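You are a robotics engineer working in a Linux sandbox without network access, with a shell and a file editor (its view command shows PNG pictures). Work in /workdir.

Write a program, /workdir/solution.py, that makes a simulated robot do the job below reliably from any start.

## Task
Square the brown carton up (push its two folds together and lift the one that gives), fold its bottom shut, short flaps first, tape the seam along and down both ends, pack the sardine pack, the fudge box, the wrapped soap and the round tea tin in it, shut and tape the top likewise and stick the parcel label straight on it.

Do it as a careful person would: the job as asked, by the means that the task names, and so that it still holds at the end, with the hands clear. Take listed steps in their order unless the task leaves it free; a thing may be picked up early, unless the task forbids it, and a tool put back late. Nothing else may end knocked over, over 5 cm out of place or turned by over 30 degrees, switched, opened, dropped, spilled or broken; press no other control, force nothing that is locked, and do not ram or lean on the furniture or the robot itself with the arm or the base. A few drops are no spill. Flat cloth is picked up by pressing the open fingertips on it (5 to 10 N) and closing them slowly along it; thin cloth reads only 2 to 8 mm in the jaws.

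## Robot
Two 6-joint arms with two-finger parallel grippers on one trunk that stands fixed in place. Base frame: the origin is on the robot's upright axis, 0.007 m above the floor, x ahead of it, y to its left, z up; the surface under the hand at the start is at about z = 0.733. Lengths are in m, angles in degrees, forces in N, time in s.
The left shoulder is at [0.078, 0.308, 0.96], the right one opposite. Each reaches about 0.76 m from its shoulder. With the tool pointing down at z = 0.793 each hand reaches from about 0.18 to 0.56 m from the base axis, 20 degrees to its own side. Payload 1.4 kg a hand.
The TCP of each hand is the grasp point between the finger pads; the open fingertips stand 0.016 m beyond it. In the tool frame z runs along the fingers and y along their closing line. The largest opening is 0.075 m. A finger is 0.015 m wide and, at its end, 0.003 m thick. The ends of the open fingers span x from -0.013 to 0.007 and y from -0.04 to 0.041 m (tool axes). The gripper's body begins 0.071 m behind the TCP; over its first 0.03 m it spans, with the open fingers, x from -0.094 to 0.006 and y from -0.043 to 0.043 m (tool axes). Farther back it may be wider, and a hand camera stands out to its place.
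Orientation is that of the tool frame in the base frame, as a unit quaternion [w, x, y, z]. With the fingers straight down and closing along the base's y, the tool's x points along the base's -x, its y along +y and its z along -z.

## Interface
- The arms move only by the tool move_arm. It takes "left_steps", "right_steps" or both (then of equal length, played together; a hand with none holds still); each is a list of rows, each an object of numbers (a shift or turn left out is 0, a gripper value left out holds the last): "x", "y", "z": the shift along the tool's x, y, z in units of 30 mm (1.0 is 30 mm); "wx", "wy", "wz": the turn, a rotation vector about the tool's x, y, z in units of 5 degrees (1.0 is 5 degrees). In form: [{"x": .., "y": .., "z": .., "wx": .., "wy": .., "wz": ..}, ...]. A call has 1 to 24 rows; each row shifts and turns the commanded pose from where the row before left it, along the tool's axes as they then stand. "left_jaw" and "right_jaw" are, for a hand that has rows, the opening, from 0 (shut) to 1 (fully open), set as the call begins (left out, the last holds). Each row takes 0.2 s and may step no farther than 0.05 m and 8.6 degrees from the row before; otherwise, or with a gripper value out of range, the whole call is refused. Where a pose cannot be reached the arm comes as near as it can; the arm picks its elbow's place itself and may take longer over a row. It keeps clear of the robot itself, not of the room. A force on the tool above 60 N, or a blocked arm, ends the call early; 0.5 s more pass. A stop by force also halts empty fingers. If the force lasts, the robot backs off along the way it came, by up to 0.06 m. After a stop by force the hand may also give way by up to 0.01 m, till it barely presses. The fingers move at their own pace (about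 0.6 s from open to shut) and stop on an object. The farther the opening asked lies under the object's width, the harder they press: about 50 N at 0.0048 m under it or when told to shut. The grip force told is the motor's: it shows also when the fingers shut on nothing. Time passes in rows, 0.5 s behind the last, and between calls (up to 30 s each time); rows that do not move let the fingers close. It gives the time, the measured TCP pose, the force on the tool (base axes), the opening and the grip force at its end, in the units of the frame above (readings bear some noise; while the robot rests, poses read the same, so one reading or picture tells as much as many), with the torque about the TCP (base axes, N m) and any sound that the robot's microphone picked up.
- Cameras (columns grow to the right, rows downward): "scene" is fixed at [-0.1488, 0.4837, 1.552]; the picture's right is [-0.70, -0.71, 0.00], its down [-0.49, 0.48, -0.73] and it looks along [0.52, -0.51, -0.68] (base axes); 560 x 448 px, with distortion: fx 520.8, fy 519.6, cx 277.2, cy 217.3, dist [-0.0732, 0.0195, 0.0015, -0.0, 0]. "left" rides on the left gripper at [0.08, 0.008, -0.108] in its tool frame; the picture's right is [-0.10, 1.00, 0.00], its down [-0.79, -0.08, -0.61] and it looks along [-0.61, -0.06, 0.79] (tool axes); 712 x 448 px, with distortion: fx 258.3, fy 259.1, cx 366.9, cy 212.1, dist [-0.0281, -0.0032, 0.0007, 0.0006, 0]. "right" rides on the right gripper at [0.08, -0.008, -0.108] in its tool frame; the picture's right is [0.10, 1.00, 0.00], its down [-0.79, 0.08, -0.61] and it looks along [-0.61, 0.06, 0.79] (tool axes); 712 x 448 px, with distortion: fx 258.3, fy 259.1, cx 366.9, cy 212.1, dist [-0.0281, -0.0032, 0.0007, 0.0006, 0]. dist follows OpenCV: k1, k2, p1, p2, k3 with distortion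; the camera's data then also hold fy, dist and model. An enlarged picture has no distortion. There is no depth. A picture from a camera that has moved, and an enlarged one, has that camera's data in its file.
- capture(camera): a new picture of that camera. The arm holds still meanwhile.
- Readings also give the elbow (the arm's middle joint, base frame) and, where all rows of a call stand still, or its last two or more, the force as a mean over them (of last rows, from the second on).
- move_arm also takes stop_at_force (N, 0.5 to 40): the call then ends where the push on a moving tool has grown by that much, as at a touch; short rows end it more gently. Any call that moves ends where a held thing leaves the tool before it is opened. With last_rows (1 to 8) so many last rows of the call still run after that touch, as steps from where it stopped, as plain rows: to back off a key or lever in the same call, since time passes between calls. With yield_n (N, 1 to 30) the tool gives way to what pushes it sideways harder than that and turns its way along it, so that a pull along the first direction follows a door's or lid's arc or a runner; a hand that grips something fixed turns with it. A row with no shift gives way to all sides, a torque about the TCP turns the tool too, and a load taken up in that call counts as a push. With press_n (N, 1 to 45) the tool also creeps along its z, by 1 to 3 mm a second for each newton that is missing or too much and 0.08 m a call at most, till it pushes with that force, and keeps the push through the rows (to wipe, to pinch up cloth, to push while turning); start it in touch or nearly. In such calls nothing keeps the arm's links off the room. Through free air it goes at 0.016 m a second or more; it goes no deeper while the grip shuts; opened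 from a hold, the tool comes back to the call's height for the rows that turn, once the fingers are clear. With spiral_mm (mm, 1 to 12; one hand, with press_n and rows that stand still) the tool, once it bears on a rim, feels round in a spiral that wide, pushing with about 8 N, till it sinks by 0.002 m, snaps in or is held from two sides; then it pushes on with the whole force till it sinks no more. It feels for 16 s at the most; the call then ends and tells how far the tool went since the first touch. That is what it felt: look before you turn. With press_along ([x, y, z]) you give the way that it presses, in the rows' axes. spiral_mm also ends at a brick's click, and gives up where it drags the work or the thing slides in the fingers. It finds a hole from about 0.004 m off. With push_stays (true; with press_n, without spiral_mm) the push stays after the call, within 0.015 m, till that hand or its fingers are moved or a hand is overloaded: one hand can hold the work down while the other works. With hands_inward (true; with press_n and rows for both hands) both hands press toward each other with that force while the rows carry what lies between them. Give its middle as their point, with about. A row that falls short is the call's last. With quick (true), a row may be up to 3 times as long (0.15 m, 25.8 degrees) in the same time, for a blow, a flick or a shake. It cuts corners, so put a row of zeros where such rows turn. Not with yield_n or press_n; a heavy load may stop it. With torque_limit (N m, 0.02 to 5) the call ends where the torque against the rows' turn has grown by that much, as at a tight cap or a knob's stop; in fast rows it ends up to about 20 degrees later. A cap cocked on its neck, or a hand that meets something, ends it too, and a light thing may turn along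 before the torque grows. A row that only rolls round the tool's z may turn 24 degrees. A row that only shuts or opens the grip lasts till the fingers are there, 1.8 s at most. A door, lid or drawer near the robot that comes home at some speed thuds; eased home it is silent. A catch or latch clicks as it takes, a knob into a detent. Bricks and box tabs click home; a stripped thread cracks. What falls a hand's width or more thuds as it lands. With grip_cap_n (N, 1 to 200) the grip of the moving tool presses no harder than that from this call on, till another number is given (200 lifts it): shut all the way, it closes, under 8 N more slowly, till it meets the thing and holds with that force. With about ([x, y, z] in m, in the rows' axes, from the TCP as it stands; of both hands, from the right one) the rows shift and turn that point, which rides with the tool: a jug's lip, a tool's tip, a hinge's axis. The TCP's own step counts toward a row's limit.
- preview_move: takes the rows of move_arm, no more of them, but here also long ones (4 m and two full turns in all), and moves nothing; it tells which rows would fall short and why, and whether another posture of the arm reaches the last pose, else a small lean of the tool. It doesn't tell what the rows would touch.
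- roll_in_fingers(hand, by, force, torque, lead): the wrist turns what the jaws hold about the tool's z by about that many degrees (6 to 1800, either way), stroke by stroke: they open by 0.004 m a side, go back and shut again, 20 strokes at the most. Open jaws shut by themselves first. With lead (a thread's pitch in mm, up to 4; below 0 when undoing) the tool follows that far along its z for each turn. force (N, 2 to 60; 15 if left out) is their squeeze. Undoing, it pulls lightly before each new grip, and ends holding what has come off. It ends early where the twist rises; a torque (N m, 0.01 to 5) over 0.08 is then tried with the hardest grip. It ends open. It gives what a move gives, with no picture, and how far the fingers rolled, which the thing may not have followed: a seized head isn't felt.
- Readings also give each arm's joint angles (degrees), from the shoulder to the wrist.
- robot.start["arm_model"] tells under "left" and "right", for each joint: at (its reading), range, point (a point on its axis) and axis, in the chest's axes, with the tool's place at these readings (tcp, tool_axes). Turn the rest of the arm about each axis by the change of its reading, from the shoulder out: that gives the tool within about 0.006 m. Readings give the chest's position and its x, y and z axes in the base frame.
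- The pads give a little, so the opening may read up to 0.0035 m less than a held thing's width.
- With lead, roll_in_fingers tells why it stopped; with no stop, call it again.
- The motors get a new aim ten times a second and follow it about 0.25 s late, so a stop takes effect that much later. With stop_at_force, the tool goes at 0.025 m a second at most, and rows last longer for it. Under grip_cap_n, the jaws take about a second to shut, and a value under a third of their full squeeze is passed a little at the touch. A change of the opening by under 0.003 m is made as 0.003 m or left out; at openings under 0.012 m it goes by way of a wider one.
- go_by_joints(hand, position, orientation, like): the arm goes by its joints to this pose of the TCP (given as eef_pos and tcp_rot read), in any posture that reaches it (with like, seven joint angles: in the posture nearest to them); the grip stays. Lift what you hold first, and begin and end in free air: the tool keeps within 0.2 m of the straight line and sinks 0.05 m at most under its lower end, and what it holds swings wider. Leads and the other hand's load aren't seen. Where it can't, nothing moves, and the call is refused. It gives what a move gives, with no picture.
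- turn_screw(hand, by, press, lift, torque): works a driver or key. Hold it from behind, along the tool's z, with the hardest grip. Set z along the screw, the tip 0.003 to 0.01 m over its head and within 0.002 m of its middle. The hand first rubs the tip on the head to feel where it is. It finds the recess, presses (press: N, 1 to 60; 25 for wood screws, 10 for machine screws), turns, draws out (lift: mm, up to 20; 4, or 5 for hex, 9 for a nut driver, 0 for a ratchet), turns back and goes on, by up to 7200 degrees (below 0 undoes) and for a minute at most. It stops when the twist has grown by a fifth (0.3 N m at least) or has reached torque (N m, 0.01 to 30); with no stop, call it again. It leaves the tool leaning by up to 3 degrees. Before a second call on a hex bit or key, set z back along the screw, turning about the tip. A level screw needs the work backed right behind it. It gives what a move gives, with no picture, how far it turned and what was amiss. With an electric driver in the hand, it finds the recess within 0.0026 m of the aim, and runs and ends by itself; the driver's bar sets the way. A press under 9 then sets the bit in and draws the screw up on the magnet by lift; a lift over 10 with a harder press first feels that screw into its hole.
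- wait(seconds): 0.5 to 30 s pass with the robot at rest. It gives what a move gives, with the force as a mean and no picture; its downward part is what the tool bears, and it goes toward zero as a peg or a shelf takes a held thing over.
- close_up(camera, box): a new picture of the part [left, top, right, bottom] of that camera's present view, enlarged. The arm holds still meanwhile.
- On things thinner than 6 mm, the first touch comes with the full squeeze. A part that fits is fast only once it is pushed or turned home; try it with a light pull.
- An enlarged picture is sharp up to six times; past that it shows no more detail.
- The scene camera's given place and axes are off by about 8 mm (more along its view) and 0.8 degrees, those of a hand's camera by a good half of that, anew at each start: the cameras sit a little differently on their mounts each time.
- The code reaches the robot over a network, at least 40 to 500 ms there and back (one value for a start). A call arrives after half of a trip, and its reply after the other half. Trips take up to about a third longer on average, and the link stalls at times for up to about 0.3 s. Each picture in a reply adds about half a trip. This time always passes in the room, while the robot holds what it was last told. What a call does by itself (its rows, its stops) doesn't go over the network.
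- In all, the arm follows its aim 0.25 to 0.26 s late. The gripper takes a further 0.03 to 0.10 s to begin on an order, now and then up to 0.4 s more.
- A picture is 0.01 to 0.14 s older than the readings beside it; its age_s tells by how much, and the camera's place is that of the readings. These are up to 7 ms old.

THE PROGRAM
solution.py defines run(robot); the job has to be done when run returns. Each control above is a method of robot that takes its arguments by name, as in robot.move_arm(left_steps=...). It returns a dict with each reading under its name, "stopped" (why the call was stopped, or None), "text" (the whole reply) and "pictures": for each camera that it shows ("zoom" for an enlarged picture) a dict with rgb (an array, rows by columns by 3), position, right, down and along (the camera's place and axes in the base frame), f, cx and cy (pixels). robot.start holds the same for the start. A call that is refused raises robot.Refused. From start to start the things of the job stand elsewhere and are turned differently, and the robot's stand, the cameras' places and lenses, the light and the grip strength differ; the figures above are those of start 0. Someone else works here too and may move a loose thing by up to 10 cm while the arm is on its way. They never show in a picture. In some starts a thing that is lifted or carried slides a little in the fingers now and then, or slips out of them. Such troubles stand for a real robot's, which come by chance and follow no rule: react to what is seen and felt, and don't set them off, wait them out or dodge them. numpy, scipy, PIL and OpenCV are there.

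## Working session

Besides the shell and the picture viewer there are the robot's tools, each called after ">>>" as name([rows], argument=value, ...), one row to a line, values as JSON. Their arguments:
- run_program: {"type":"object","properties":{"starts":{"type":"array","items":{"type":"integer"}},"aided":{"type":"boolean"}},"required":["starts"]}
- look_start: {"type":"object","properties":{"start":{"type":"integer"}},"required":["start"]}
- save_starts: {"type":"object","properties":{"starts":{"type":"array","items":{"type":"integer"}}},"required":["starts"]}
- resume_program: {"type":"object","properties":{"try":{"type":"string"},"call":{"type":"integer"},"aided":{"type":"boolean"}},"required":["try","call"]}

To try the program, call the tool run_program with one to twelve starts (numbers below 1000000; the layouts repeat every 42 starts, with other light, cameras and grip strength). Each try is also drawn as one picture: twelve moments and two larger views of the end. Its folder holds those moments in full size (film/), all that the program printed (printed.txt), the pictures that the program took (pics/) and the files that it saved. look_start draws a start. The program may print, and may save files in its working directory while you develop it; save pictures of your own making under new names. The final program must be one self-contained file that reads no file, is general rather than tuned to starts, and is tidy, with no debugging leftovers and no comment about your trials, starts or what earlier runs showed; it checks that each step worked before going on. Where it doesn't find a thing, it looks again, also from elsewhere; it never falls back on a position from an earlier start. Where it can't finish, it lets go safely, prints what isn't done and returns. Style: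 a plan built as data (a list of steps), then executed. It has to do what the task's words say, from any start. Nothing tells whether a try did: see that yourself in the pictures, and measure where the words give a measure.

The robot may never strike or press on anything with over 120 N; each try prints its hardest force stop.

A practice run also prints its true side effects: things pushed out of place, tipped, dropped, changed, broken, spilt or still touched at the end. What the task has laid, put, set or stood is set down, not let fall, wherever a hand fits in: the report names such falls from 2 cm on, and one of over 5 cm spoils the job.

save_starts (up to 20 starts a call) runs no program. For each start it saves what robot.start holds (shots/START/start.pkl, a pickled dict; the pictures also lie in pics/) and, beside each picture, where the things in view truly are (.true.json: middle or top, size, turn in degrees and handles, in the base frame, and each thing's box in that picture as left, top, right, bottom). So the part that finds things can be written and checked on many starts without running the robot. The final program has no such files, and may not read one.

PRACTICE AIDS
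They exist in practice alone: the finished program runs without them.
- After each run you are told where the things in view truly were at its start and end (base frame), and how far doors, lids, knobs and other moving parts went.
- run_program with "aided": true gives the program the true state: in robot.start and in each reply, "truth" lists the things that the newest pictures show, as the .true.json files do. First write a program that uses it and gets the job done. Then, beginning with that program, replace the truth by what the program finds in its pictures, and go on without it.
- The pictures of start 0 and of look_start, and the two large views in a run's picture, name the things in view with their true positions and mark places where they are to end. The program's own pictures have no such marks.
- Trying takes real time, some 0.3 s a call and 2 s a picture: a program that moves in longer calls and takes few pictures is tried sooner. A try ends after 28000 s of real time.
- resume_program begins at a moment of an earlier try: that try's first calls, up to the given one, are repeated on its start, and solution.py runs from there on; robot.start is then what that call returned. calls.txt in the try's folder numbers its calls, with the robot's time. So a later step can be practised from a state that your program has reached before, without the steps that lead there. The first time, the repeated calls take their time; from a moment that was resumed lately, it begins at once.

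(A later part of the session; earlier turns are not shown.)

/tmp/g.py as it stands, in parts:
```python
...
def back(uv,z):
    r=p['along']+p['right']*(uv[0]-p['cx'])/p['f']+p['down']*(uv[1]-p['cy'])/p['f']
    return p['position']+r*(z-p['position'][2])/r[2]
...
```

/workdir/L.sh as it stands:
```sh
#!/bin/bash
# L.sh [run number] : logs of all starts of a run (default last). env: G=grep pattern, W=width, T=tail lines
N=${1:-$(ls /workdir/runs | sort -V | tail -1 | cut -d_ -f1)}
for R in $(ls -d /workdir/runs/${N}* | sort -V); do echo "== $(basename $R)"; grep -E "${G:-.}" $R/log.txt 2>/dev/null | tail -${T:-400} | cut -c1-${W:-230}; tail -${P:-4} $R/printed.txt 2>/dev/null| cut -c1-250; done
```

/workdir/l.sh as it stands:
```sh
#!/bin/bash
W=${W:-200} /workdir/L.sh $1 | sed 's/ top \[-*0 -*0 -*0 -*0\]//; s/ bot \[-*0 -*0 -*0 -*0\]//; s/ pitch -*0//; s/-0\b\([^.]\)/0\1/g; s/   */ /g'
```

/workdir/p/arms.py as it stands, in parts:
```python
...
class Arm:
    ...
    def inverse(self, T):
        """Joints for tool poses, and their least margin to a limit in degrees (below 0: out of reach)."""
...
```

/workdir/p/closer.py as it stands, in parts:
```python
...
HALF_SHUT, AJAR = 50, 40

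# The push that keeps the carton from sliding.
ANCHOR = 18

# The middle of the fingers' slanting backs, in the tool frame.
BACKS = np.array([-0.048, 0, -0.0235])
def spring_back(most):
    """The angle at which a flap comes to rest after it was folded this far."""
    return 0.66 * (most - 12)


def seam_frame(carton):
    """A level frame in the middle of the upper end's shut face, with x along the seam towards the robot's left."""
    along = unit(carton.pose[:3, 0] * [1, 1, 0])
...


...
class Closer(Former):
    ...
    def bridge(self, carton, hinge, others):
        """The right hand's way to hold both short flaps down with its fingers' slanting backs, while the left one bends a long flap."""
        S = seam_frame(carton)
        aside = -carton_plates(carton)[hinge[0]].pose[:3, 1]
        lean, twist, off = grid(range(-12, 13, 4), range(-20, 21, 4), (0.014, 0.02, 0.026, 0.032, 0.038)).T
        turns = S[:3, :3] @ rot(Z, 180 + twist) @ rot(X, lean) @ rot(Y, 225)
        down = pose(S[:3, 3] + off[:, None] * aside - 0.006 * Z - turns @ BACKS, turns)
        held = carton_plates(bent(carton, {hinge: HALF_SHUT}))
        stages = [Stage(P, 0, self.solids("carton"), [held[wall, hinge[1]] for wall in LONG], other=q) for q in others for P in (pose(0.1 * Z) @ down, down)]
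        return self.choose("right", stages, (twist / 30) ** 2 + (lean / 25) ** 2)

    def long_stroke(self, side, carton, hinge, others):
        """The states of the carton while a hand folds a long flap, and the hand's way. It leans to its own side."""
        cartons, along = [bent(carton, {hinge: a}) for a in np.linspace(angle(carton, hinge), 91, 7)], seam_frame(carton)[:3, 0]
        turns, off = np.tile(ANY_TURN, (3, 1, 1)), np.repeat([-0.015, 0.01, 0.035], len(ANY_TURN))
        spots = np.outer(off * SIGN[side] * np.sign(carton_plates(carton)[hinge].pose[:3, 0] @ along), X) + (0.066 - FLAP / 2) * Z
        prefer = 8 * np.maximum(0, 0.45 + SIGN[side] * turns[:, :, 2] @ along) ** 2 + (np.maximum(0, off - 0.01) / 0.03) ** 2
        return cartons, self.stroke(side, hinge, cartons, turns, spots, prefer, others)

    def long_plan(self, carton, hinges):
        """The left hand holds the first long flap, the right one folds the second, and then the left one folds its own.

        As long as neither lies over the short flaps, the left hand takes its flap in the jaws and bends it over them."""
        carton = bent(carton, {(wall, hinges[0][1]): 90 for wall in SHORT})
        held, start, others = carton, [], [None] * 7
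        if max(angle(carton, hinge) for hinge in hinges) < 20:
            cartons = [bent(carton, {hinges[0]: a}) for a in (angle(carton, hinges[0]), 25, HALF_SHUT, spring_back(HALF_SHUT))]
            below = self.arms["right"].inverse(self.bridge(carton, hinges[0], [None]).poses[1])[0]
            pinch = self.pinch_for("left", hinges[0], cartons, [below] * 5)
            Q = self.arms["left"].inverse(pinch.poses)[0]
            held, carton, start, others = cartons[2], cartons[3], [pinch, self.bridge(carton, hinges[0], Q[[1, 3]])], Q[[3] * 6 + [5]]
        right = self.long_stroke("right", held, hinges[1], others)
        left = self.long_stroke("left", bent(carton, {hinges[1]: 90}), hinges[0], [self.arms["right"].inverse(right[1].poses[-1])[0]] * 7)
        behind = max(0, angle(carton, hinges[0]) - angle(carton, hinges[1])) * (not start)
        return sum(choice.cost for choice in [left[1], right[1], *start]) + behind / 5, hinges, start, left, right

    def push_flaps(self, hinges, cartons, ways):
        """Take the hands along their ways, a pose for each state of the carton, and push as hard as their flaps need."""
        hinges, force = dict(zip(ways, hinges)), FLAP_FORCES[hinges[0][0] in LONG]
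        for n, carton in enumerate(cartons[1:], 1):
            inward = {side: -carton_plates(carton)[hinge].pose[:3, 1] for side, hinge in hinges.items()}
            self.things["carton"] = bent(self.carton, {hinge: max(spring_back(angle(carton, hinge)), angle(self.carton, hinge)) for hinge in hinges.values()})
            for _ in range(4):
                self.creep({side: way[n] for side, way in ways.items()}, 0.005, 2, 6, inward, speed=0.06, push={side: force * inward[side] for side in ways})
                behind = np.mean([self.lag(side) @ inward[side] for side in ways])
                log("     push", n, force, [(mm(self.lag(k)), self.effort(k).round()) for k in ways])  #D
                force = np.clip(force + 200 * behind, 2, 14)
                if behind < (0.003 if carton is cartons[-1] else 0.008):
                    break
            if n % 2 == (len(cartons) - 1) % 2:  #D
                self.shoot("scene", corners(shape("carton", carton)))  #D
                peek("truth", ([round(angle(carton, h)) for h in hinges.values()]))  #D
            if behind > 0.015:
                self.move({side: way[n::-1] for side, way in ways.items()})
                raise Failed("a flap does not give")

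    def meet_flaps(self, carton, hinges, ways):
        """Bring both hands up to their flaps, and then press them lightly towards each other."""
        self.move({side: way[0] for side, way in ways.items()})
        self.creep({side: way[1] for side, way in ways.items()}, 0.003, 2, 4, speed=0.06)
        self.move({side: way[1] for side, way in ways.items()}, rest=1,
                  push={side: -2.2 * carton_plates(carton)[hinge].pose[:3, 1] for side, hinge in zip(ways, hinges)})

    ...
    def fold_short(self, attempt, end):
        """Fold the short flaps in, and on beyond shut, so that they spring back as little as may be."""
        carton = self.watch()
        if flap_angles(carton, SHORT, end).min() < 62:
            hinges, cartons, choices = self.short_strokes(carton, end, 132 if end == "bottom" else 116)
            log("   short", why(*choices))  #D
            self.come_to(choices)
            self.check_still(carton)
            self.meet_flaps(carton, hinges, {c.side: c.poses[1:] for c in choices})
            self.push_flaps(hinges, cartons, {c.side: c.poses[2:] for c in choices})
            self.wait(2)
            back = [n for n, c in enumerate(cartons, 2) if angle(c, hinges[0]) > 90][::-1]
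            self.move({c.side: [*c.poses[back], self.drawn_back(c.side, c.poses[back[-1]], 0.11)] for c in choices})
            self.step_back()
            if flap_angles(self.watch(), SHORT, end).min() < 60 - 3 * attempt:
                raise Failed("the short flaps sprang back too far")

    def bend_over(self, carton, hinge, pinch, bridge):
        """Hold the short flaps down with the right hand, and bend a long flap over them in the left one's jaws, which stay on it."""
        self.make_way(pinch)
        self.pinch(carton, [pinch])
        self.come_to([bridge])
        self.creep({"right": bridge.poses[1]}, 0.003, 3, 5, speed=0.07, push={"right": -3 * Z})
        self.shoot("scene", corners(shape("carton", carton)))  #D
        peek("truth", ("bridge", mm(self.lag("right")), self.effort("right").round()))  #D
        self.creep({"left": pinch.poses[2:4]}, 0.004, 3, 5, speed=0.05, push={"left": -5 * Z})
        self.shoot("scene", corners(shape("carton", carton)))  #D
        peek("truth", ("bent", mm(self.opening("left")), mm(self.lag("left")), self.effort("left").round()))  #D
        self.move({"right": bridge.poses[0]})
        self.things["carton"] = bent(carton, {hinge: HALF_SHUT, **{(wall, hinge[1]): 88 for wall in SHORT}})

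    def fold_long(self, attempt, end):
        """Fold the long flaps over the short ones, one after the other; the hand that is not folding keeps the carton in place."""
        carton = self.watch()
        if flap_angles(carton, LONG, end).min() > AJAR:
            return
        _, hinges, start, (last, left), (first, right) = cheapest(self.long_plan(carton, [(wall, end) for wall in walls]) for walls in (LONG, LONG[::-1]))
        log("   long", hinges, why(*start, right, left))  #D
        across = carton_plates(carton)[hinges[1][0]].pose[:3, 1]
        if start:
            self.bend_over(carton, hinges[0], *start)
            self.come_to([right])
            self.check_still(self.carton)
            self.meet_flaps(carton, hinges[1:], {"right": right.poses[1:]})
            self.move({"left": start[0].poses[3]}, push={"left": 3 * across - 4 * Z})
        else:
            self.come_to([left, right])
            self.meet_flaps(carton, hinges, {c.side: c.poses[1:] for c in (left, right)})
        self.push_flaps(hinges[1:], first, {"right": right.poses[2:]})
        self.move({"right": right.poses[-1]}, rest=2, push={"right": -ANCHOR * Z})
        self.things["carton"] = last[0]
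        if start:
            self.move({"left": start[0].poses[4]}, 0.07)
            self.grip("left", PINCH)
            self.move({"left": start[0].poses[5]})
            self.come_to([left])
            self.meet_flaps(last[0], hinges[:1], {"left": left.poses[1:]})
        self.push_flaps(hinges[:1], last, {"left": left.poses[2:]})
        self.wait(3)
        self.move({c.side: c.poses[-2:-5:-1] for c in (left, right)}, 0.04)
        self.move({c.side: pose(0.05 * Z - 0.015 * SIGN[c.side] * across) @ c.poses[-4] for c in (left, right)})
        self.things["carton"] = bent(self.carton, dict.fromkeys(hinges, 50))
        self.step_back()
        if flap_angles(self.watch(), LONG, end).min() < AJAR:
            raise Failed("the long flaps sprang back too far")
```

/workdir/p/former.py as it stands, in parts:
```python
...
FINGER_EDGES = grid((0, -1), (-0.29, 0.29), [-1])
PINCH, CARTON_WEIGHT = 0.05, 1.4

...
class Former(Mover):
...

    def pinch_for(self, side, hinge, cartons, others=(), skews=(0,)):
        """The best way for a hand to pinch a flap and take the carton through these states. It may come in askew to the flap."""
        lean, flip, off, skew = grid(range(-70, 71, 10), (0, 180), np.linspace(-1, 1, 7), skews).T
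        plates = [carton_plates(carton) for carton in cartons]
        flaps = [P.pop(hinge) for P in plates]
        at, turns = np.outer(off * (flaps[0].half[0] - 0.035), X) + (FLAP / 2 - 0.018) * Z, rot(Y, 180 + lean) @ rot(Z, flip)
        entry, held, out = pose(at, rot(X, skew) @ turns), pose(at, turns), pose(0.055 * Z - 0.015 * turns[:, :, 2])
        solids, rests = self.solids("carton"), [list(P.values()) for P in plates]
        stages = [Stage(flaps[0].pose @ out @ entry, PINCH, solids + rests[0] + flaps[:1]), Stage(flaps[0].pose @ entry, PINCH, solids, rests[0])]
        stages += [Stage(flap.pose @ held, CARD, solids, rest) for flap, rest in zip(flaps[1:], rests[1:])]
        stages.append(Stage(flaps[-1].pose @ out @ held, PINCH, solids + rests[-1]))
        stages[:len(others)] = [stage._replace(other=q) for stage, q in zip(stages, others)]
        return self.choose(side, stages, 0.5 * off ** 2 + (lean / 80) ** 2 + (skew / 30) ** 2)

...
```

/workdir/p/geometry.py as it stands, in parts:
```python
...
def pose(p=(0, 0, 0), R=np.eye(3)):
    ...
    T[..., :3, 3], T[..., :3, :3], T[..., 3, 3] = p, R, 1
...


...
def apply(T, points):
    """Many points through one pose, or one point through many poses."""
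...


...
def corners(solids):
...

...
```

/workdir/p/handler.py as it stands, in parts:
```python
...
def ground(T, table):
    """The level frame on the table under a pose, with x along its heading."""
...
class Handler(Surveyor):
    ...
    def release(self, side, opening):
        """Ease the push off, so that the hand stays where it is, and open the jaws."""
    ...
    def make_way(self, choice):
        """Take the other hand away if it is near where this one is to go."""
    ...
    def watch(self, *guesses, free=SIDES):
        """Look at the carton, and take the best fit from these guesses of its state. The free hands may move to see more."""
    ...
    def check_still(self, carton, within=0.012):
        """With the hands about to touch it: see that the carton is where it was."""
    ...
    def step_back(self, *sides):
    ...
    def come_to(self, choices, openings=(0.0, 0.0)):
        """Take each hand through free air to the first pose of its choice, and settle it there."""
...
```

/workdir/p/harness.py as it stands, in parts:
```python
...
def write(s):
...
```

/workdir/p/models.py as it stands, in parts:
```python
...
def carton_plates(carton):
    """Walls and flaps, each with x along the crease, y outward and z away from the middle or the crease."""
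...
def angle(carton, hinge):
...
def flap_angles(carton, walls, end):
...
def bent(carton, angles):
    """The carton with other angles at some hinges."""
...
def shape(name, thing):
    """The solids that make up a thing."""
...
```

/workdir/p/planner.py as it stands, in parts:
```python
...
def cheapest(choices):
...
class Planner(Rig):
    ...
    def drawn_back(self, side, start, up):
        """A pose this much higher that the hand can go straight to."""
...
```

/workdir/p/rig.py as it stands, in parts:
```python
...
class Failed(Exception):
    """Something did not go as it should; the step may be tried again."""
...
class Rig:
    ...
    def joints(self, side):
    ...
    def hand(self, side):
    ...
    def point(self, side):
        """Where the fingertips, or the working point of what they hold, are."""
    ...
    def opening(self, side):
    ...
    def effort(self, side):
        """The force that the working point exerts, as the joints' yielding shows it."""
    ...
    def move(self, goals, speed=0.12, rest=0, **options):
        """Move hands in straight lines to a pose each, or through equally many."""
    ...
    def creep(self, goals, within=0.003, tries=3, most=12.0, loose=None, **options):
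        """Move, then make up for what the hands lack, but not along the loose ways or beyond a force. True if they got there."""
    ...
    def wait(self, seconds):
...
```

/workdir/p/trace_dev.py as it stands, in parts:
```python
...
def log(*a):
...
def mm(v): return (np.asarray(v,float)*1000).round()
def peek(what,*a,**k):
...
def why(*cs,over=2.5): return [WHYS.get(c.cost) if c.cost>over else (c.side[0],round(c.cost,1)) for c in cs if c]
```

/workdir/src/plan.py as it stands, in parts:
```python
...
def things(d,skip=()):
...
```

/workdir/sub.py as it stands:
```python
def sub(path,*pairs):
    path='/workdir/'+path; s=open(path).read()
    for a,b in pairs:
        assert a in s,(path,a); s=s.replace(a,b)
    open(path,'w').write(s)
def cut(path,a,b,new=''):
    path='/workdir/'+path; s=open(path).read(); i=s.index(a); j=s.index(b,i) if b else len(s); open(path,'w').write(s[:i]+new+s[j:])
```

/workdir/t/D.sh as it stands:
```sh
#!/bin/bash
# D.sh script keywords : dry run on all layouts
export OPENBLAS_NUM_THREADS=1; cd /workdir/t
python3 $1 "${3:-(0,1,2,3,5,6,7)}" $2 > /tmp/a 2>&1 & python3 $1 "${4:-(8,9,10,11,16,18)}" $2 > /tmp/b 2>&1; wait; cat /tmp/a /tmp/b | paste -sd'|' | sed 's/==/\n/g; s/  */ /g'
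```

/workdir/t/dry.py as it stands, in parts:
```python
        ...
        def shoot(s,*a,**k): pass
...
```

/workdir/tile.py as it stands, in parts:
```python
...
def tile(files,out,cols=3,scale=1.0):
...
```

```bash
cd /workdir; T=120 ./l.sh
```

```text
== 065_start3
243 begin 06:04:46 (/workdir/runs/062_start3/ck0243.pkl 2.2)
246 seen carton 0.81/0.81 588 [393 -208 133] yaw 119 roll 180 pitch 1 c 86 top [2 0 -1 -1] bot [31 -2 30 2] ERR [2 -1 -3] -0.7 [0 1 0 -1 -1 1 -1 -1 2]
246 short ((l 0.6) (r 0.6))
252 seen carton 0.85/0.85 446 [391 -209 135] yaw 119 roll 180 c 86 top [2 1 1 1] bot [31 -2 31 1] ERR [0 -2 -1] -0.9 [0 1 0 1 0 1 -1 0 2]
257 push 1 4 (([0 1 2] [1 -2 -2]) ([4 -2 2] [-2 2 -1]))
258 push 2 3.4 (([2 -3 -2] [1 -3 -4]) ([1 5 -3] [0 3 -4]))
259 (56 56) TRUE [392 -210 136] yaw 120 roll 180 c 86 top [1 0 0 0] bot [54 -2 53 -2]
260 push 3 4.2 (([0 -3 -5] [1 -3 -6]) ([-1 6 -6] [0 3 -5]))
262 push 4 5.49 (([-1 -2 4] [0 -1 -5]) ([1 5 2] [0 2 -4]))
263 (82 81) TRUE [395 -212 136] yaw 120 roll 180 c 88 top [1 0 0 0] bot [90 -2 87 -2]
265 push 5 5.01 (([5 0 8] [0 1 -4]) ([-1 5 -1] [0 2 -4]))
266 push 6 4.26 (([4 -7 14] [-1 1 -2]) ([-1 1 -4] [1 0 -4]))
267 (107 107) TRUE [396 -205 136] yaw 120 roll -180 c 88 top [1 0 0 -1] bot [126 -1 108 -2]
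268 push 7 3.06 (([3 -6 7] [0 1 -2]) ([1 -5 -1] [1 -1 -2]))
269 push 8 2.47 (([1 -3 3] [0 1 -2]) ([0 -7 -4] [1 -1 -2]))
270 (132 132) TRUE [396 -205 136] yaw 120 roll 180 c 88 top [1 0 0 -1] bot [136 -1 129 -2]
277 seen carton 0.83/0.83 597 [390 -198 134] yaw 119 roll -180 c 88 top [2 2 0 0] bot [93 -2 74 -1] ERR [0 -2 -2] -0.5 [0 0 1 0 0 0 -1 0 1]
277 STEP 6 fold_short | sim 431 wall 32 cpu 2
280 seen carton 0.84/0.84 591 [390 -197 134] yaw 119 roll -180 c 88 top [1 2 0 -1] bot [93 -2 74 -1] ERR [0 -1 -2] -0.5 [0 0 2 0 0 0 0 -1 0]
280 long ((back bottom) (front bottom)) ((l 2.4) (right 3.78 margin 9 lack [0 0.8 0 0.8] q [-1 15 3 79 45 70]) (r 0.5) (l 0.3))
286 seen carton 0.86/0.86 395 [391 -197 135] yaw 119 roll -180 c 88 top [2 2 0 -1] bot [95 -2 75 -1] ERR [1 -1 -1] -0.6 [0 0 1 0 0 2 0 1 0]
296 (bridge [0 2 5] [1 1 -1]) TRUE [394 -194 136] yaw 120 roll -180 c 88 top [1 1 0 -1] bot [97 -1 105 -1]
298 (bent 3 [-2 -1 -1] [0 -1 -5]) TRUE [395 -194 136] yaw 120 roll 180 c 88 top [1 1 0 0] bot [95 50 105 -1]
304 seen carton 0.90/0.90 260 [395 -195 134] yaw 120 roll -180 c 88 top [2 2 0 0] bot [85 50 88 -1] ERR [1 -1 -1] -0.5 [0 0 1 0 0 -1 -1 -1 1]
310 push 1 5.5 (([0 1 2] [6 3 -2]))
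312 push 2 5.51 (([3 5 4] [5 3 0]))
313 (30) TRUE [406 -185 136] yaw 123 roll 180 c 88 top [1 1 0 0] bot [86 51 89 7]
314 push 3 5.99 (([3 6 -4] [6 5 -7]))
316 push 4 7.36 (([16 12 -18] [7 9 -20]))
318 push 4 12.3 (([15 12 -14] [9 10 -23]))
320 push 4 14 (([14 12 -13] [9 11 -24]))
322 push 4 14 (([14 12 -13] [9 11 -24]))
323 (60) TRUE [419 -173 136] yaw 126 roll 180 c 88 top [1 1 0 -2] bot [86 51 89 7]
324 FAILED fold_long a flap does not give
```

```bash
cd /workdir
python3 - <<'E'
from sub import *
cut('p/closer.py','    def long_plan(','    def push_flaps(','''    def long_plan(self, carton, hinges):
        """The right hand folds the first long flap and stays on it while the left one folds the second.

        As long as neither lies over the short flaps, the left hand begins by bending the first over them in its jaws."""
        carton = bent(carton, {(wall, hinges[0][1]): 90 for wall in SHORT})
        start, others, behind = [], [None] * 7, angle(carton, hinges[1]) - angle(carton, hinges[0])
        if max(angle(carton, hinge) for hinge in hinges) < 36:
            cartons = [bent(carton, {hinges[0]: a}) for a in (*np.linspace(angle(carton, hinges[0]), HALF_SHUT, 3), HALF_SHUT + 14)]
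            below = self.arms["right"].inverse(self.bridge(carton, hinges[0], [None]).poses[1])[0]
            pinch = self.pinch_for("left", hinges[0], cartons, [below] * 4, slip_out=True)
            Q = self.arms["left"].inverse(pinch.poses)[0]
            carton, start, others[0] = cartons[-1], [pinch, self.bridge(carton, hinges[0], Q[[1, 3]])], Q[4]
        right = self.long_stroke("right", carton, hinges[0], others)
        left = self.long_stroke("left", right[0][-1], hinges[1], [self.arms["right"].inverse(right[1].poses[-1])[0]] * 7)
        return sum(choice.cost for choice in [left[1], right[1], *start]) + max(0, behind - 5) / 3, hinges, start, right, left

''')
s=open('p/closer.py').read()
s=s[:s.index('''        self.move({"right": bridge.poses[0]})''')]+'''        self.move({"right": bridge.poses[0]})
        self.creep({"left": pinch.poses[4]}, 0.004, 2, 5, speed=0.05, push={"left": -5 * Z})
        self.things["carton"] = bent(carton, {hinge: HALF_SHUT + 14, **{(wall, hinge[1]): 88 for wall in SHORT}})

    def fold_long(self, attempt, end):
        """Fold the long flaps over the short ones, one after the other; the hand that is not folding keeps the carton in place."""
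        carton = self.watch()
        if flap_angles(carton, LONG, end).min() > AJAR:
            return
        _, hinges, start, (first, right), (second, left) = cheapest(self.long_plan(carton, [(wall, end) for wall in walls]) for walls in (LONG, LONG[::-1]))
        log("   long", hinges, why(*start, right, left))  #D
        if start:
            self.bend_over(carton, hinges[0], *start)
            self.come_to([right])
            self.check_still(self.carton)
            self.meet_flaps(first[0], hinges, {"right": right.poses[1:]})
            self.move({"right": right.poses[2]}, push={"right": -6 * Z})
            self.release("left", LOOSE)
            self.move({"left": start[0].poses[-1]})
        else:
            self.come_to([right, left])
            self.meet_flaps(carton, hinges, {c.side: c.poses[1:] for c in (right, left)})
        self.push_flaps(hinges, first, {"right": right.poses[2:]})
        self.move({"right": right.poses[-1]}, rest=2, push={"right": -ANCHOR * Z})
        self.things["carton"] = second[0]
        if start:
            self.come_to([left])
            shift = ground(self.watch(free=()).pose, 0) @ inv(ground(carton.pose, 0))
            left = left._replace(poses=shift @ left.poses)
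            self.meet_flaps(carton, hinges[1:], {"left": left.poses[1:]})
        self.push_flaps(hinges[1:], second, {"left": left.poses[2:]})
        self.wait(2)
        ways = {c.side: [carton_plates(bent(self.carton, {hinge: a}))[hinge].pose for a in (91, 75, 60, 45)] for c, hinge in zip((right, left), hinges)}
        self.move({c.side: [pose(apply(F @ inv(ways[c.side][0]), self.point(c.side)) - self.point(c.side)) @ c.poses[-1] for F in ways[c.side][1:]]
                   for c in (right, left)}, 0.04)
        self.move({side: pose(0.05 * Z) @ self.hand(side) for side in SIDES})
        self.things["carton"] = bent(self.carton, dict.fromkeys(hinges, 48))
        self.step_back()
        if flap_angles(self.watch(), LONG, end).min() < AJAR:
            raise Failed("the long flaps sprang back too far")
'''
open('p/closer.py','w').write(s)
sub('p/closer.py',('''        cartons, along = [bent(carton, {hinge: a}) for a in np.linspace(angle(carton, hinge), 91, 7)], seam_frame(carton)[:3, 0]
''','''        count = 4 if angle(carton, hinge) > 45 else 7
        cartons, along = [bent(carton, {hinge: a}) for a in np.linspace(angle(carton, hinge), 91, count)], seam_frame(carton)[:3, 0]
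'''),('''        ways = {c.side: [carton_plates(bent(self.carton, {hinge: a}))[hinge].pose for a in (91, 75, 60, 45)] for c, hinge in zip((right, left), hinges)}
        self.move({c.side: [pose(apply(F @ inv(ways[c.side][0]), self.point(c.side)) - self.point(c.side)) @ c.poses[-1] for F in ways[c.side][1:]]
                   for c in (right, left)}, 0.04)
        self.move({side: pose(0.05 * Z) @ self.hand(side) for side in SIDES})
''','''        rise = {side: np.array([(0.002, 0.017), (0.009, 0.033), (0.02, 0.047), (0.03, 0.1)]) @ [carton_plates(carton)[wall].pose[:3, 1], Z]
                for side, (wall, _) in zip(SIDES[::-1], hinges)}
        self.move({c.side: c.poses[-1] for c in (right, left)}, rest=2)
        self.move({c.side: pose(rise[c.side]) @ c.poses[-1] for c in (right, left)}, 0.06)
'''))
sub('p/former.py',("others=(), skews=(0,)):","others=(), skews=(0,), slip_out=False):"),
('''        """The best way for a hand to pinch a flap and take the carton through these states. It may come in askew to the flap."""''',
'''        """The best way for a hand to pinch a flap and take the carton through these states.

        It may come in askew to the flap, and it may leave by slipping out backwards, with the jaws just loose."""'''),
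('''        stages.append(Stage(flaps[-1].pose @ out @ held, PINCH, solids + rests[-1]))
''','''        leaving = (held @ pose(-0.075 * Z), LOOSE) if slip_out else (out @ held, PINCH)
        stages.append(Stage(flaps[-1].pose @ leaving[0], leaving[1], solids + rests[-1] + flaps[-1:] * slip_out))
'''),("PINCH, CARTON_WEIGHT = 0.05, 1.4","PINCH, LOOSE, CARTON_WEIGHT = 0.05, 0.018, 1.4"),
("np.outer(off * (flaps[0].half[0] - 0.035), X)","np.outer(off * (flaps[0].half[0] - (0.02 if slip_out else 0.035)), X)"))
E
time t/D.sh d2.py long "(0,2,5)" "(7,9,11)"
```

```text
 0|[ 390. -195.] 116| long ((back bottom) (front bottom)) ((l 1.5) (right 2.86 margin 11 lack [0 0.7 0 0.7] q [0 14 5 77 45 76]) (r 0.2) (l 0.9))| long ((front top) (back top)) ((left 3.04 margin 3 lack [0 0 0 0 0.2 0] q [-38 15 29 -22 -25 10]) (r 2.4) (r 0.2) (l 0.6))|
 2|[ 390. -215.] 116| long ((back bottom) (front bottom)) ((l 1.5) (right 3.75 margin 10 lack [0 0.8 0 0.8] q [-3 12 5 78 45 77]) (r 0.2) (l 0.9))| long ((front top) (back top)) ((l 2.3) (right 3.04 margin 24 lack [0 0.8 0 0.8] q [-3 19 16 64 44 71]) (r 0.2) (l 0.7))|
 5|[ 450. -215.] 116| long ((back bottom) (front bottom)) ((l 1.5) (right 4.41 margin 5 lack [0 0.8 0 0.8] q [-3 26 -14 83 45 77]) (r 0.2) (l 0.9))|FAILED the right arm cannot go that way| long ((front top) (back top)) ((l 1.8) (right 2.99 margin 18 lack [0 0.8 0 0.8] q [-3 31 -2 70 44 72]) (r 0.2) (l 1))|
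 7|[ 430. -215.] 120| long ((back bottom) (front bottom)) ((l 1.5) (right 4.59 margin 4 lack [0 0.8 0 0.8] q [-3 24 -9 84 44 72]) (r 0.2) (l 1.1))| long ((back top) (front top)) ((l 1.6) (right 4.31 margin 20 lack [0 1 0 1] q [1 36 -8 68 45 71]) (r 0.1) (l 0.4))|
 9|[ 410. -195.] 116| long ((back bottom) (front bottom)) ((l 1.5) (right 3.17 margin 8 lack [0 0.7 0 0.7] q [0 18 -2 80 45 76]) (r 0.2) (l 0.9))| long ((front top) (back top)) ((left 2.52 margin 6 lack [0 0 0 0 0.2 0] q [-36 17 24 -19 -26 10]) (r 2.5) (r 0.1) (l 1))|
 11|[ 430. -195.] 112| long ((back bottom) (front bottom)) ((l 1.5) (right 2.62 margin 13 lack [0 0.7 0 0.7] q [0 20 -3 75 45 82]) (r 0.2) (l 0.7))| long ((front top) (back top)) ((left 2.69 margin 5 lack [0 0 0 0 0.2 0] q [-33 24 16 -16 -33 14]) (r 2.4) (r 0.2) (l 0.8))
real	0m8.929s
user	0m17.174s
sys	0m0.387s
```

```bash
cd /workdir; python3 - <<'E'
from sub import *
sub('p/closer.py',("(0.02, 0.047), (0.03, 0.1)])","(0.02, 0.05)])"),
('''        self.move({c.side: pose(rise[c.side]) @ c.poses[-1] for c in (right, left)}, 0.06)
''','''        self.move({c.side: pose(rise[c.side]) @ c.poses[-1] for c in (right, left)}, 0.06)
        self.move({side: self.drawn_back(side, self.hand(side), 0.04) for side in SIDES})
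'''))
E
t/D.sh d2.py xx "(0,5)" "(7,9)"
```

```text
 0|[ 390. -195.] 116|
 5|[ 450. -215.] 116|
 7|[ 430. -215.] 120|
 9|[ 410. -195.] 116
```

>>> resume_program(try="065_start3", call=277, aided=true)

```text
start 3: the program ran to its end; ended at 530 s after 78 calls; force stops 0; side effects: gift fudge broken; picture: runs/066_start3/film.png
truly, at the start (base frame, m): brown carton middle [0.308, -0.283, 0.743], turned -82.0 degrees; sardine pack middle [0.36, 0.131, 0.754], turned 136.0 degrees; brown carton inside top [0.264, -0.289, 0.83], turned -82.0 degrees; fudge box middle [0.373, -0.08, 0.759], turned -121.0 degrees; wrapped soap middle [0.287, -0.016, 0.755], turned 72.0 degrees; round tea tin middle [0.508, 0.089, 0.76], turned -80.0 degrees; parcel label middle [0.537, -0.078, 0.816], turned -112.0 degrees; brown carton left bottom flap middle [0.214, -0.26, 0.75], turned to 0.0 degrees (shut 90.0, open 0.0); brown carton front bottom flap middle [0.215, -0.295, 0.743], turned to 0.0 degrees (shut 90.0, open 0.0); brown carton left wall middle [0.303, -0.248, 0.75], turned to 2.0 degrees (shut 90.0, open 0.0); brown carton back bottom flap middle [0.238, -0.464, 0.753], turned to 0.0 degrees (shut 90.0, open 0.0); brown carton left top flap middle [0.392, -0.236, 0.75], turned to 0.0 degrees (shut 90.0, open 0.0); brown carton back wall middle [0.331, -0.451, 0.753], turned to 178.0 degrees (shut 90.0, open 0.0); brown carton front top flap middle [0.401, -0.27, 0.743], turned to 0.0 degrees (shut 90.0, open 0.0); brown carton right bottom flap middle [0.247, -0.498, 0.746], turned to -0.0 degrees (shut 90.0, open 0.0); brown carton right wall middle [0.336, -0.486, 0.746], turned to 2.0 degrees (shut 90.0, open 0.0)
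truly, at the end (base frame, m): brown carton middle [0.284, -0.24, 0.877], turned -49.0 degrees; sardine pack middle [0.36, 0.131, 0.754], turned 136.0 degrees; fudge box middle [0.348, 0.049, 0.759], turned -44.0 degrees; wrapped soap middle [0.277, -0.002, 0.755], turned 135.0 degrees; parcel label middle [0.537, -0.078, 0.816], turned -112.0 degrees; brown carton front bottom flap middle [0.309, -0.218, 0.954], turned to 52.3 degrees (shut 90.0, open 0.0); brown carton right bottom flap middle [0.403, -0.244, 0.927], turned to 86.3 degrees (shut 90.0, open 0.0); brown carton back bottom flap middle [0.412, -0.134, 0.971], turned to 9.3 degrees (shut 90.0, open 0.0); brown carton left bottom flap middle [0.298, -0.126, 0.925], turned to 88.6 degrees (shut 90.0, open 0.0); brown carton right wall middle [0.431, -0.277, 0.877], turned to 88.4 degrees (shut 90.0, open 0.0); brown carton back wall middle [0.418, -0.13, 0.878], turned to 91.6 degrees (shut 90.0, open 0.0); brown carton left wall middle [0.271, -0.093, 0.877], turned to 88.4 degrees (shut 90.0, open 0.0); brown carton front top flap middle [0.288, -0.237, 0.784], turned to 6.7 degrees (shut 90.0, open 0.0); brown carton right top flap middle [0.431, -0.277, 0.787], turned to -0.3 degrees (shut 90.0, open 0.0); brown carton left top flap middle [0.271, -0.094, 0.787], turned to 1.3 degrees (shut 90.0, open 0.0); brown carton back top flap middle [0.418, -0.129, 0.784], turned to 0.0 degrees (shut 90.0, open 0.0)
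truly, parts that move: brown carton left bottom flap turns from 90 (shut) to 0 (open) degrees: 0 at the start, 0 to 136.5 on the way, 88.6 at the end; brown carton front bottom flap turns from 90 (shut) to 0 (open) degrees: 0 at the start, -3.2 to 90.3 on the way, 52.3 at the end; brown carton left wall turns from 90 (shut) to 0 (open) degrees: 2 at the start, 2 to 88.4 on the way, 88.4 at the end; brown carton back bottom flap turns from 90 (shut) to 0 (open) degrees: 0 at the start, -3.4 to 27.1 on the way, 9.3 at the end; brown carton left top flap turns from 90 (shut) to 0 (open) degrees: 0 at the start, 0 to 1.6 on the way, 1.3 at the end; brown carton back wall turns from 90 (shut) to 0 (open) degrees: 178 at the start, 91.6 to 178 on the way, 91.6 at the end; brown carton front top flap turns from 90 (shut) to 0 (open) degrees: 0 at the start, -0.8 to 17.8 on the way, 6.7 at the end; brown carton right bottom flap turns from 90 (shut) to 0 (open) degrees: -0 at the start, -0 to 129.2 on the way, 86.3 at the end
```

```bash
cd /workdir; T=120 ./l.sh
```

```text
== 066_start3
277 begin 06:08:25 (/workdir/runs/065_start3/ck0277.pkl 1.4)
280 seen carton 0.83/0.83 591 [390 -197 134] yaw 119 roll -180 c 88 top [1 2 0 -1] bot [93 -2 74 -1] ERR [0 -1 -2] -0.5 [0 0 2 0 0 0 0 -1 0]
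280 long ((front bottom) (back bottom)) ((l 1.3) (right 4.26 margin 10 lack [0 0.9 0 0.9] q [3 24 -9 78 46 75]) (r 0.3) (l 0.6))
287 seen carton 0.85/0.85 364 [391 -196 135] yaw 119 roll -180 c 88 top [2 2 0 -1] bot [95 -2 76 -2] ERR [1 0 -1] -0.6 [0 0 1 0 0 1 -1 1 0]
297 (bridge [1 1 4] [2 1 -2]) TRUE [392 -196 136] yaw 119 roll -180 c 88 top [1 2 0 0] bot [95 -3 104 -2]
301 (bent 2 [-2 1 -3] [-1 2 -5]) TRUE [394 -195 136] yaw 119 roll -180 c 88 top [1 3 0 0] bot [95 -2 104 49]
309 seen carton 0.85/0.85 306 [391 -197 135] yaw 118 roll -180 c 88 top [2 2 0 1] bot [88 -5 88 61] ERR [-1 -1 -2] -0.4 [0 1 1 0 0 -1 -3 1 -3]
318 push 1 5.5 (([-3 -1 2] [1 -1 -4]))
319 (73) TRUE [398 -193 136] yaw 119 roll 180 c 88 top [1 1 0 0] bot [89 -1 88 74]
321 push 2 4.86 (([-5 1 1] [0 0 -4]))
322 push 3 4.47 (([-4 0 -1] [-1 0 -5]))
323 (91) TRUE [400 -193 136] yaw 119 roll 180 c 88 top [1 1 0 0] bot [90 -1 90 90]
329 seen carton 0.82/0.82 185 [401 -194 134] yaw 119 roll 180 c 88 top [1 2 0 0] bot [92 0 90 90] ERR [1 -1 -2] -0.2 [0 0 1 0 0 2 1 0 0]
334 push 1 5.5 (([3 1 0] [-4 -2 0]))
335 push 2 4.91 (([-9 -4 -2] [-5 -3 -2]))
336 push 2 6.85 (([-4 -2 -2] [-6 -3 -2]))
337 (29) TRUE [392 -197 135] yaw 119 roll 180 c 88 top [1 -4 0 6] bot [90 13 90 90]
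338 push 3 7.87 (([-4 -2 -5] [-5 -3 -6]))
340 push 4 9.2 (([-10 -8 8] [-6 -4 -6]))
341 (60) TRUE [374 -205 133] yaw 119 roll 179 c 88 top [2 -10 0 18] bot [90 26 90 90]
343 strain left:(101 17) 1
343 push 5 9.03 (([-22 -13 4] [-6 -6 -9]))
344 strain left:(106 17) 2
345 strain left:(119 22) 1
345 push 6 9.62 (([-35 -10 2] [-6 -5 -10]))
346 (91) TRUE [374 -205 133] yaw 119 roll 179 c 88 top [2 -10 0 18] bot [90 14 90 90]
355 seen carton 0.82/0.82 479 [349 -184 134] yaw 131 roll 180 pitch 1 c 88 top [3 1 -1 6] bot [89 10 84 51] ERR [0 -1 -1] -0.4 [0 2 1 0 -1 1 1 -2 -2]
355 FAILED fold_long the long flaps sprang back too far
```

```bash
cd /workdir
python3 - <<'E'
from sub import *
cut('p/closer.py','    def long_stroke(','    def push_flaps(','''    def long_plan(self, carton, hinge, waiting=None):
        """How to fold a long flap: the left hand bends it in its jaws, which doesn't shove the carton, and the right tip shuts it.

        Till then the right hand holds the short flaps down, unless it is waiting in the given posture on the other long flap."""
        carton, along = bent(carton, {(wall, hinge[1]): 90 for wall in SHORT}), seam_frame(carton)[:3, 0]
        pinch, bridge, others = None, None, [None] * 4
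        if angle(carton, hinge) < AJAR - 8:
            cartons = [bent(carton, {hinge: a}) for a in (*np.linspace(angle(carton, hinge), HALF_SHUT, 3), HALF_SHUT + 14)]
            bridged = flap_angles(carton, LONG, hinge[1]).max() < 20
            if bridged:
                waiting = self.arms["right"].inverse(self.bridge(carton, hinge, [None]).poses[1])[0]
            pinch = self.pinch_for("left", hinge, cartons, [waiting] * (4 if bridged else 5), slip_out=True)
            Q = self.arms["left"].inverse(pinch.poses)[0]
            carton, others[0], bridge = cartons[-1], Q[4], self.bridge(carton, hinge, Q[[1, 3]]) if bridged else None
        cartons = [bent(carton, {hinge: a}) for a in np.linspace(angle(carton, hinge), 91, 4)]
        turns, off = np.tile(ANY_TURN, (3, 1, 1)), np.repeat([0.01, -0.015, -0.04], len(ANY_TURN))
        spots = np.outer(off * np.sign(carton_plates(carton)[hinge].pose[:3, 0] @ along), X) + (0.066 - FLAP / 2) * Z
        stroke = self.stroke("right", hinge, cartons, turns, spots, 8 * np.maximum(0, 0.4 - turns[:, :, 2] @ along) ** 2 + ((off + 0.02) / 0.05) ** 2, others)
        return sum(choice.cost for choice in (pinch, bridge, stroke) if choice), pinch, bridge, stroke, cartons

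    def long_cost(self, carton, hinges):
        """What it costs to fold the long flaps in this order. One that is bent already should come first."""
        cost, _, _, stroke, cartons = self.long_plan(carton, hinges[0])
        cost += self.long_plan(cartons[-1], hinges[1], self.arms["right"].inverse(stroke.poses[-1])[0])[0]
        return cost + max(0, angle(carton, hinges[1]) - angle(carton, hinges[0]) - 5) / 2

''')
s=open('p/closer.py').read()
s=s[:s.index('''    def bend_over(''')]+'''    def let_rise(self, hinge):
        """Take the right tip off a long flap, along the way on which that springs back."""
        rise = np.array([(0.002, 0.017), (0.009, 0.033), (0.02, 0.05)]) @ [carton_plates(self.carton)[hinge[0]].pose[:3, 1], Z]
        self.bias["right"] = np.zeros(6)
        self.move({"right": self.hand("right")}, rest=1)
        self.move({"right": pose(rise) @ self.hand("right")}, 0.06)
        self.things["carton"] = bent(self.carton, {hinge: spring_back(90)})
        self.move({"right": self.drawn_back("right", self.hand("right"), 0.04)})

    def shut_long(self, hinge, held):
        """Fold a long flap, and leave the right tip on it. That tip may be holding the other one down at first."""
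        carton = self.carton
        _, pinch, bridge, stroke, cartons = self.long_plan(carton, hinge, held and self.joints("right"))
        log("   long", hinge, why(pinch, bridge, stroke))  #D
        if pinch:
            if not held:
                self.make_way(pinch)
            self.pinch(carton, [pinch])
            if bridge:
                self.come_to([bridge])
                self.creep({"right": bridge.poses[1]}, 0.003, 3, 5, speed=0.07, push={"right": -2 * Z})
                self.creep({"left": pinch.poses[2:4]}, 0.004, 3, 5, speed=0.05, push={"left": -5 * Z})
                self.move({"right": bridge.poses[0]})
            self.creep({"left": pinch.poses[4 if bridge else 2:5]}, 0.004, 3, 5, speed=0.05, push={"left": -5 * Z})
            self.shoot("scene", corners(shape("carton", carton)))  #D
            peek("truth", ("bent", mm(self.opening("left")), mm(self.lag("left")), self.effort("left").round()))  #D
            self.things["carton"] = cartons[0]
        if held:
            self.let_rise(held)
        self.come_to([stroke])
        self.check_still(self.carton)
        if angle(self.carton, hinge) < angle(cartons[0], hinge) - 12:
            raise Failed("a long flap did not bend")
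        self.meet_flaps(cartons[0], [hinge], {"right": stroke.poses[1:]}, 4.5 if pinch else 1)
        if pinch:
            self.release("left", LOOSE)
            self.move({"left": pinch.poses[-1]})
        self.push_flaps([hinge], cartons, {"right": stroke.poses[2:]})
        self.move({"right": stroke.poses[-1]}, rest=4, push={"right": -9 * Z})
        self.things["carton"] = bent(self.carton, {hinge: 90})

    def fold_long(self, attempt, end):
        """Fold the long flaps over the short ones."""
        carton = self.watch()
        if flap_angles(carton, LONG, end).min() < AJAR:
            first, second = min(([(wall, end) for wall in walls] for walls in (LONG, LONG[::-1])), key=lambda hinges: self.long_cost(carton, hinges))
            self.shut_long(first, None)
            self.shut_long(second, first)
            self.let_rise(second)
            self.step_back()
            if flap_angles(self.watch(), LONG, end).min() < AJAR:
                raise Failed("the long flaps sprang back too far")
'''
open('p/closer.py','w').write(s)
sub('p/closer.py',('''
# The push that keeps the carton from sliding.
ANCHOR = 18
''',''),("def meet_flaps(self, carton, hinges, ways):","def meet_flaps(self, carton, hinges, ways, force):"),
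("Bring both hands up to their flaps, and then press them lightly towards each other.","Bring the hands up to their flaps, and only then begin to press."),
("-2.2 * carton_plates","-force * carton_plates"),("{c.side: c.poses[1:] for c in choices})","{c.side: c.poses[1:] for c in choices}, 2)"),
("- 0.006 * Z - turns @ BACKS","- 0.003 * Z - turns @ BACKS"))
E
t/D.sh d2.py long "(0,2,5)" "(7,9,11)"
```

```text
 0|[ 390. -195.] 116| long (back bottom) ((l 1.5) (right 3.03 margin 10 lack [0 0.7 0 0.7] q [-0 14 4 78 46 64]) (r 0.2))| long (front bottom) ((l 0.9) (r 0.1))| long (front top) ((left 3.04 margin 3 lack [0 0 0 0 0.2 0] q [-38 15 29 -22 -25 10]) (right 2.51 margin 28 lack [0 0.7 0 0.7] q [-0 18 18 60 46 64]) (r 0.2))| long (back top) ((l 0.7) (r 0.2))|
 2|[ 390. -215.] 116| long (back bottom) ((l 1.5) (right 3.69 margin 5 lack [0 0.8 0 0.8] q [-3 15 2 83 45 65]) (r 0.2))| long (front bottom) ((l 0.9) (r 0.1))| long (front top) ((l 2.3) (right 2.55 margin 23 lack [0 0.8 0 0.8] q [-3 19 16 65 45 65]) (r 0.2))| long (back top) ((l 0.7) (r 0.3))|
 5|[ 450. -215.] 116| long (back bottom) ((l 1.5) (right 4.48 margin 4 lack [0 0.8 0 0.8] q [-3 26 -15 84 45 77]) (r 0.2))| long (front bottom) ((l 1) (r 0.1))| long (front top) ((l 1.8) (right 2.61 margin 17 lack [0 0.8 0 0.8] q [-3 31 -3 71 45 66]) (r 0.2))| long (back top) ((l 0.9) (r 0.2))|
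 7|[ 430. -215.] 120| long (back bottom) ((l 1.5) (right 4.65 margin 3 lack [0 0.8 0 0.8] q [-3 24 -10 85 44 72]) (r 0.2))| long (front bottom) ((l 0.9) (r 0.1))| long (front top) ((l 1.9) (right 2.79 margin 16 lack [0 0.8 0 0.8] q [-3 30 1 72 44 66]) (r 0.2))| long (back top) ((l 0.8) (r 0.1))|
 9|[ 410. -195.] 116| long (back bottom) ((l 1.5) (right 3.37 margin 7 lack [0 0.7 0 0.7] q [-0 18 -3 81 46 64]) (r 0.2))| long (front bottom) ((l 0.9) (r 0.1))| long (front top) ((left 2.52 margin 6 lack [0 0 0 0 0.2 0] q [-36 17 24 -19 -26 10]) (right 2.52 margin 25 lack [0 0.7 0 0.7] q [-0 22 12 63 46 64]) (r 0.4))| long (back top) ((l 0.9) (r 0.2))|
 11|[ 430. -195.] 112| long (back bottom) ((l 1.5) (right 2.81 margin 12 lack [0 0.7 0 0.7] q [-0 20 -3 76 46 70]) (r 0.2))| long (front bottom) ((l 1.1) (r 0.1))| long (front top) ((left 2.69 margin 5 lack [0 0 0 0 0.2 0] q [-33 24 16 -16 -33 14]) (r 2.1) (r 0.2))| long (back top) ((l 1) (r 0.1))
```

>>> resume_program(try="065_start3", call=277, aided=true)

```text
start 3: the program ran to its end; ended at 510 s after 60 calls; force stops 0; side effects: gift fudge broken; gift carton front bottom is still touched; gift carton back bottom is still touched; picture: runs/067_start3/film.png
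truly, at the start (base frame, m): brown carton middle [0.308, -0.283, 0.743], turned -82.0 degrees; sardine pack middle [0.36, 0.131, 0.754], turned 136.0 degrees; brown carton inside top [0.264, -0.289, 0.83], turned -82.0 degrees; fudge box middle [0.373, -0.08, 0.759], turned -121.0 degrees; wrapped soap middle [0.287, -0.016, 0.755], turned 72.0 degrees; round tea tin middle [0.508, 0.089, 0.76], turned -80.0 degrees; parcel label middle [0.537, -0.078, 0.816], turned -112.0 degrees; brown carton left bottom flap middle [0.214, -0.26, 0.75], turned to 0.0 degrees (shut 90.0, open 0.0); brown carton front bottom flap middle [0.215, -0.295, 0.743], turned to 0.0 degrees (shut 90.0, open 0.0); brown carton left wall middle [0.303, -0.248, 0.75], turned to 2.0 degrees (shut 90.0, open 0.0); brown carton back bottom flap middle [0.238, -0.464, 0.753], turned to 0.0 degrees (shut 90.0, open 0.0); brown carton left top flap middle [0.392, -0.236, 0.75], turned to 0.0 degrees (shut 90.0, open 0.0); brown carton back wall middle [0.331, -0.451, 0.753], turned to 178.0 degrees (shut 90.0, open 0.0); brown carton front top flap middle [0.401, -0.27, 0.743], turned to 0.0 degrees (shut 90.0, open 0.0); brown carton right bottom flap middle [0.247, -0.498, 0.746], turned to -0.0 degrees (shut 90.0, open 0.0); brown carton right wall middle [0.336, -0.486, 0.746], turned to 2.0 degrees (shut 90.0, open 0.0)
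truly, at the end (base frame, m): brown carton middle [0.338, -0.235, 0.878], turned -61.0 degrees; sardine pack middle [0.36, 0.131, 0.754], turned 136.0 degrees; brown carton inside top [0.414, -0.194, 0.922], turned -61.0 degrees; fudge box middle [0.348, 0.049, 0.759], turned -44.0 degrees; wrapped soap middle [0.277, -0.002, 0.755], turned 135.0 degrees; parcel label middle [0.537, -0.078, 0.816], turned -112.0 degrees; brown carton left bottom flap middle [0.377, -0.126, 0.925], turned to 88.7 degrees (shut 90.0, open 0.0); brown carton left wall middle [0.356, -0.087, 0.878], turned to 89.4 degrees (shut 90.0, open 0.0); brown carton front bottom flap middle [0.372, -0.217, 0.947], turned to 64.0 degrees (shut 90.0, open 0.0); brown carton back bottom flap middle [0.455, -0.173, 0.939], turned to 75.0 degrees (shut 90.0, open 0.0); brown carton right bottom flap middle [0.453, -0.263, 0.925], turned to 89.0 degrees (shut 90.0, open 0.0); brown carton back wall middle [0.491, -0.153, 0.878], turned to 90.6 degrees (shut 90.0, open 0.0); brown carton left top flap middle [0.357, -0.088, 0.788], turned to 1.2 degrees (shut 90.0, open 0.0); brown carton front top flap middle [0.34, -0.234, 0.784], turned to 3.0 degrees (shut 90.0, open 0.0); brown carton right wall middle [0.473, -0.301, 0.878], turned to 89.4 degrees (shut 90.0, open 0.0); brown carton right top flap middle [0.473, -0.301, 0.788], turned to -0.0 degrees (shut 90.0, open 0.0)
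truly, parts that move: brown carton left bottom flap turns from 90 (shut) to 0 (open) degrees: 0 at the start, 0 to 93.3 on the way, 88.7 at the end; brown carton front bottom flap turns from 90 (shut) to 0 (open) degrees: 0 at the start, -1.6 to 64 on the way, 64 at the end; brown carton left wall turns from 90 (shut) to 0 (open) degrees: 2 at the start, 2 to 92.2 on the way, 89.4 at the end; brown carton back bottom flap turns from 90 (shut) to 0 (open) degrees: 0 at the start, -1.4 to 90.3 on the way, 75 at the end; brown carton left top flap turns from 90 (shut) to 0 (open) degrees: 0 at the start, 0 to 1.4 on the way, 1.2 at the end; brown carton back wall turns from 90 (shut) to 0 (open) degrees: 178 at the start, 87.8 to 178 on the way, 90.6 at the end; brown carton front top flap turns from 90 (shut) to 0 (open) degrees: 0 at the start, -0.7 to 3.1 on the way, 3 at the end; brown carton right bottom flap turns from 90 (shut) to 0 (open) degrees: -0 at the start, -0 to 101.9 on the way, 89 at the end
```

```bash
cd /workdir; T=120 ./l.sh
```

```text
== 067_start3
277 begin 06:11:16 (/workdir/runs/065_start3/ck0277.pkl 1.4)
280 seen carton 0.84/0.84 590 [390 -197 134] yaw 119 roll -180 c 88 top [1 2 0 -1] bot [93 -2 74 -1] ERR [0 -1 -2] -0.5 [0 0 2 0 0 0 0 -1 0]
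280 long (back bottom) ((l 2.3) (right 3.71 margin 8 lack [0 0.8 0 0.8] q [-1 15 3 80 45 70]) (r 0.3))
285 seen carton 0.85/0.85 435 [392 -198 135] yaw 119 roll -180 c 88 top [2 2 0 -1] bot [95 -2 75 -1] ERR [2 -2 -1] -0.7 [0 0 0 0 0 2 0 1 0]
298 (bent 3 [0 0 0] [1 -1 -5]) TRUE [390 -195 136] yaw 120 roll 180 c 88 top [1 1 0 0] bot [87 64 89 -1]
303 seen carton 0.84/0.84 320 [391 -194 134] yaw 119 roll 180 c 88 top [2 1 0 -1] bot [86 63 90 -1] ERR [1 0 -2] -0.4 [0 0 0 0 -1 -1 -1 1 0]
310 push 1 5.5 (([5 2 6] [-1 -1 -4]))
311 (73) TRUE [384 -196 136] yaw 120 roll 180 c 88 top [1 0 0 0] bot [89 79 90 -1]
312 push 2 4.12 (([3 -1 -1] [0 0 -4]))
313 push 3 4.31 (([2 -2 -2] [0 -1 -4]))
314 (91) TRUE [385 -195 136] yaw 120 roll -180 c 88 top [1 1 0 0] bot [90 90 90 -1]
315 long (front bottom) ((l 0.8) (r 0.1))
320 seen carton 0.81/0.81 308 [387 -197 134] yaw 119 roll -180 c 88 top [1 2 0 0] bot [89 90 89 -1] ERR [2 -2 -1] -0.6 [0 0 1 0 0 -1 0 -1 1]
328 (bent 4 [5 2 -12] [5 -2 -9]) TRUE [376 -201 144] yaw 113 roll -175 pitch -1 c 92 top [1 -6 0 0] bot [90 90 90 58]
337 seen carton 0.84/0.84 257 [415 -193 133] yaw 119 roll 180 c 89 top [2 1 0 3] bot [101 74 90 62] ERR [1 0 -2] -0.1 [0 1 4 0 0 12 -1 1 -2]
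337 FAILED fold_long the carton was moved
```

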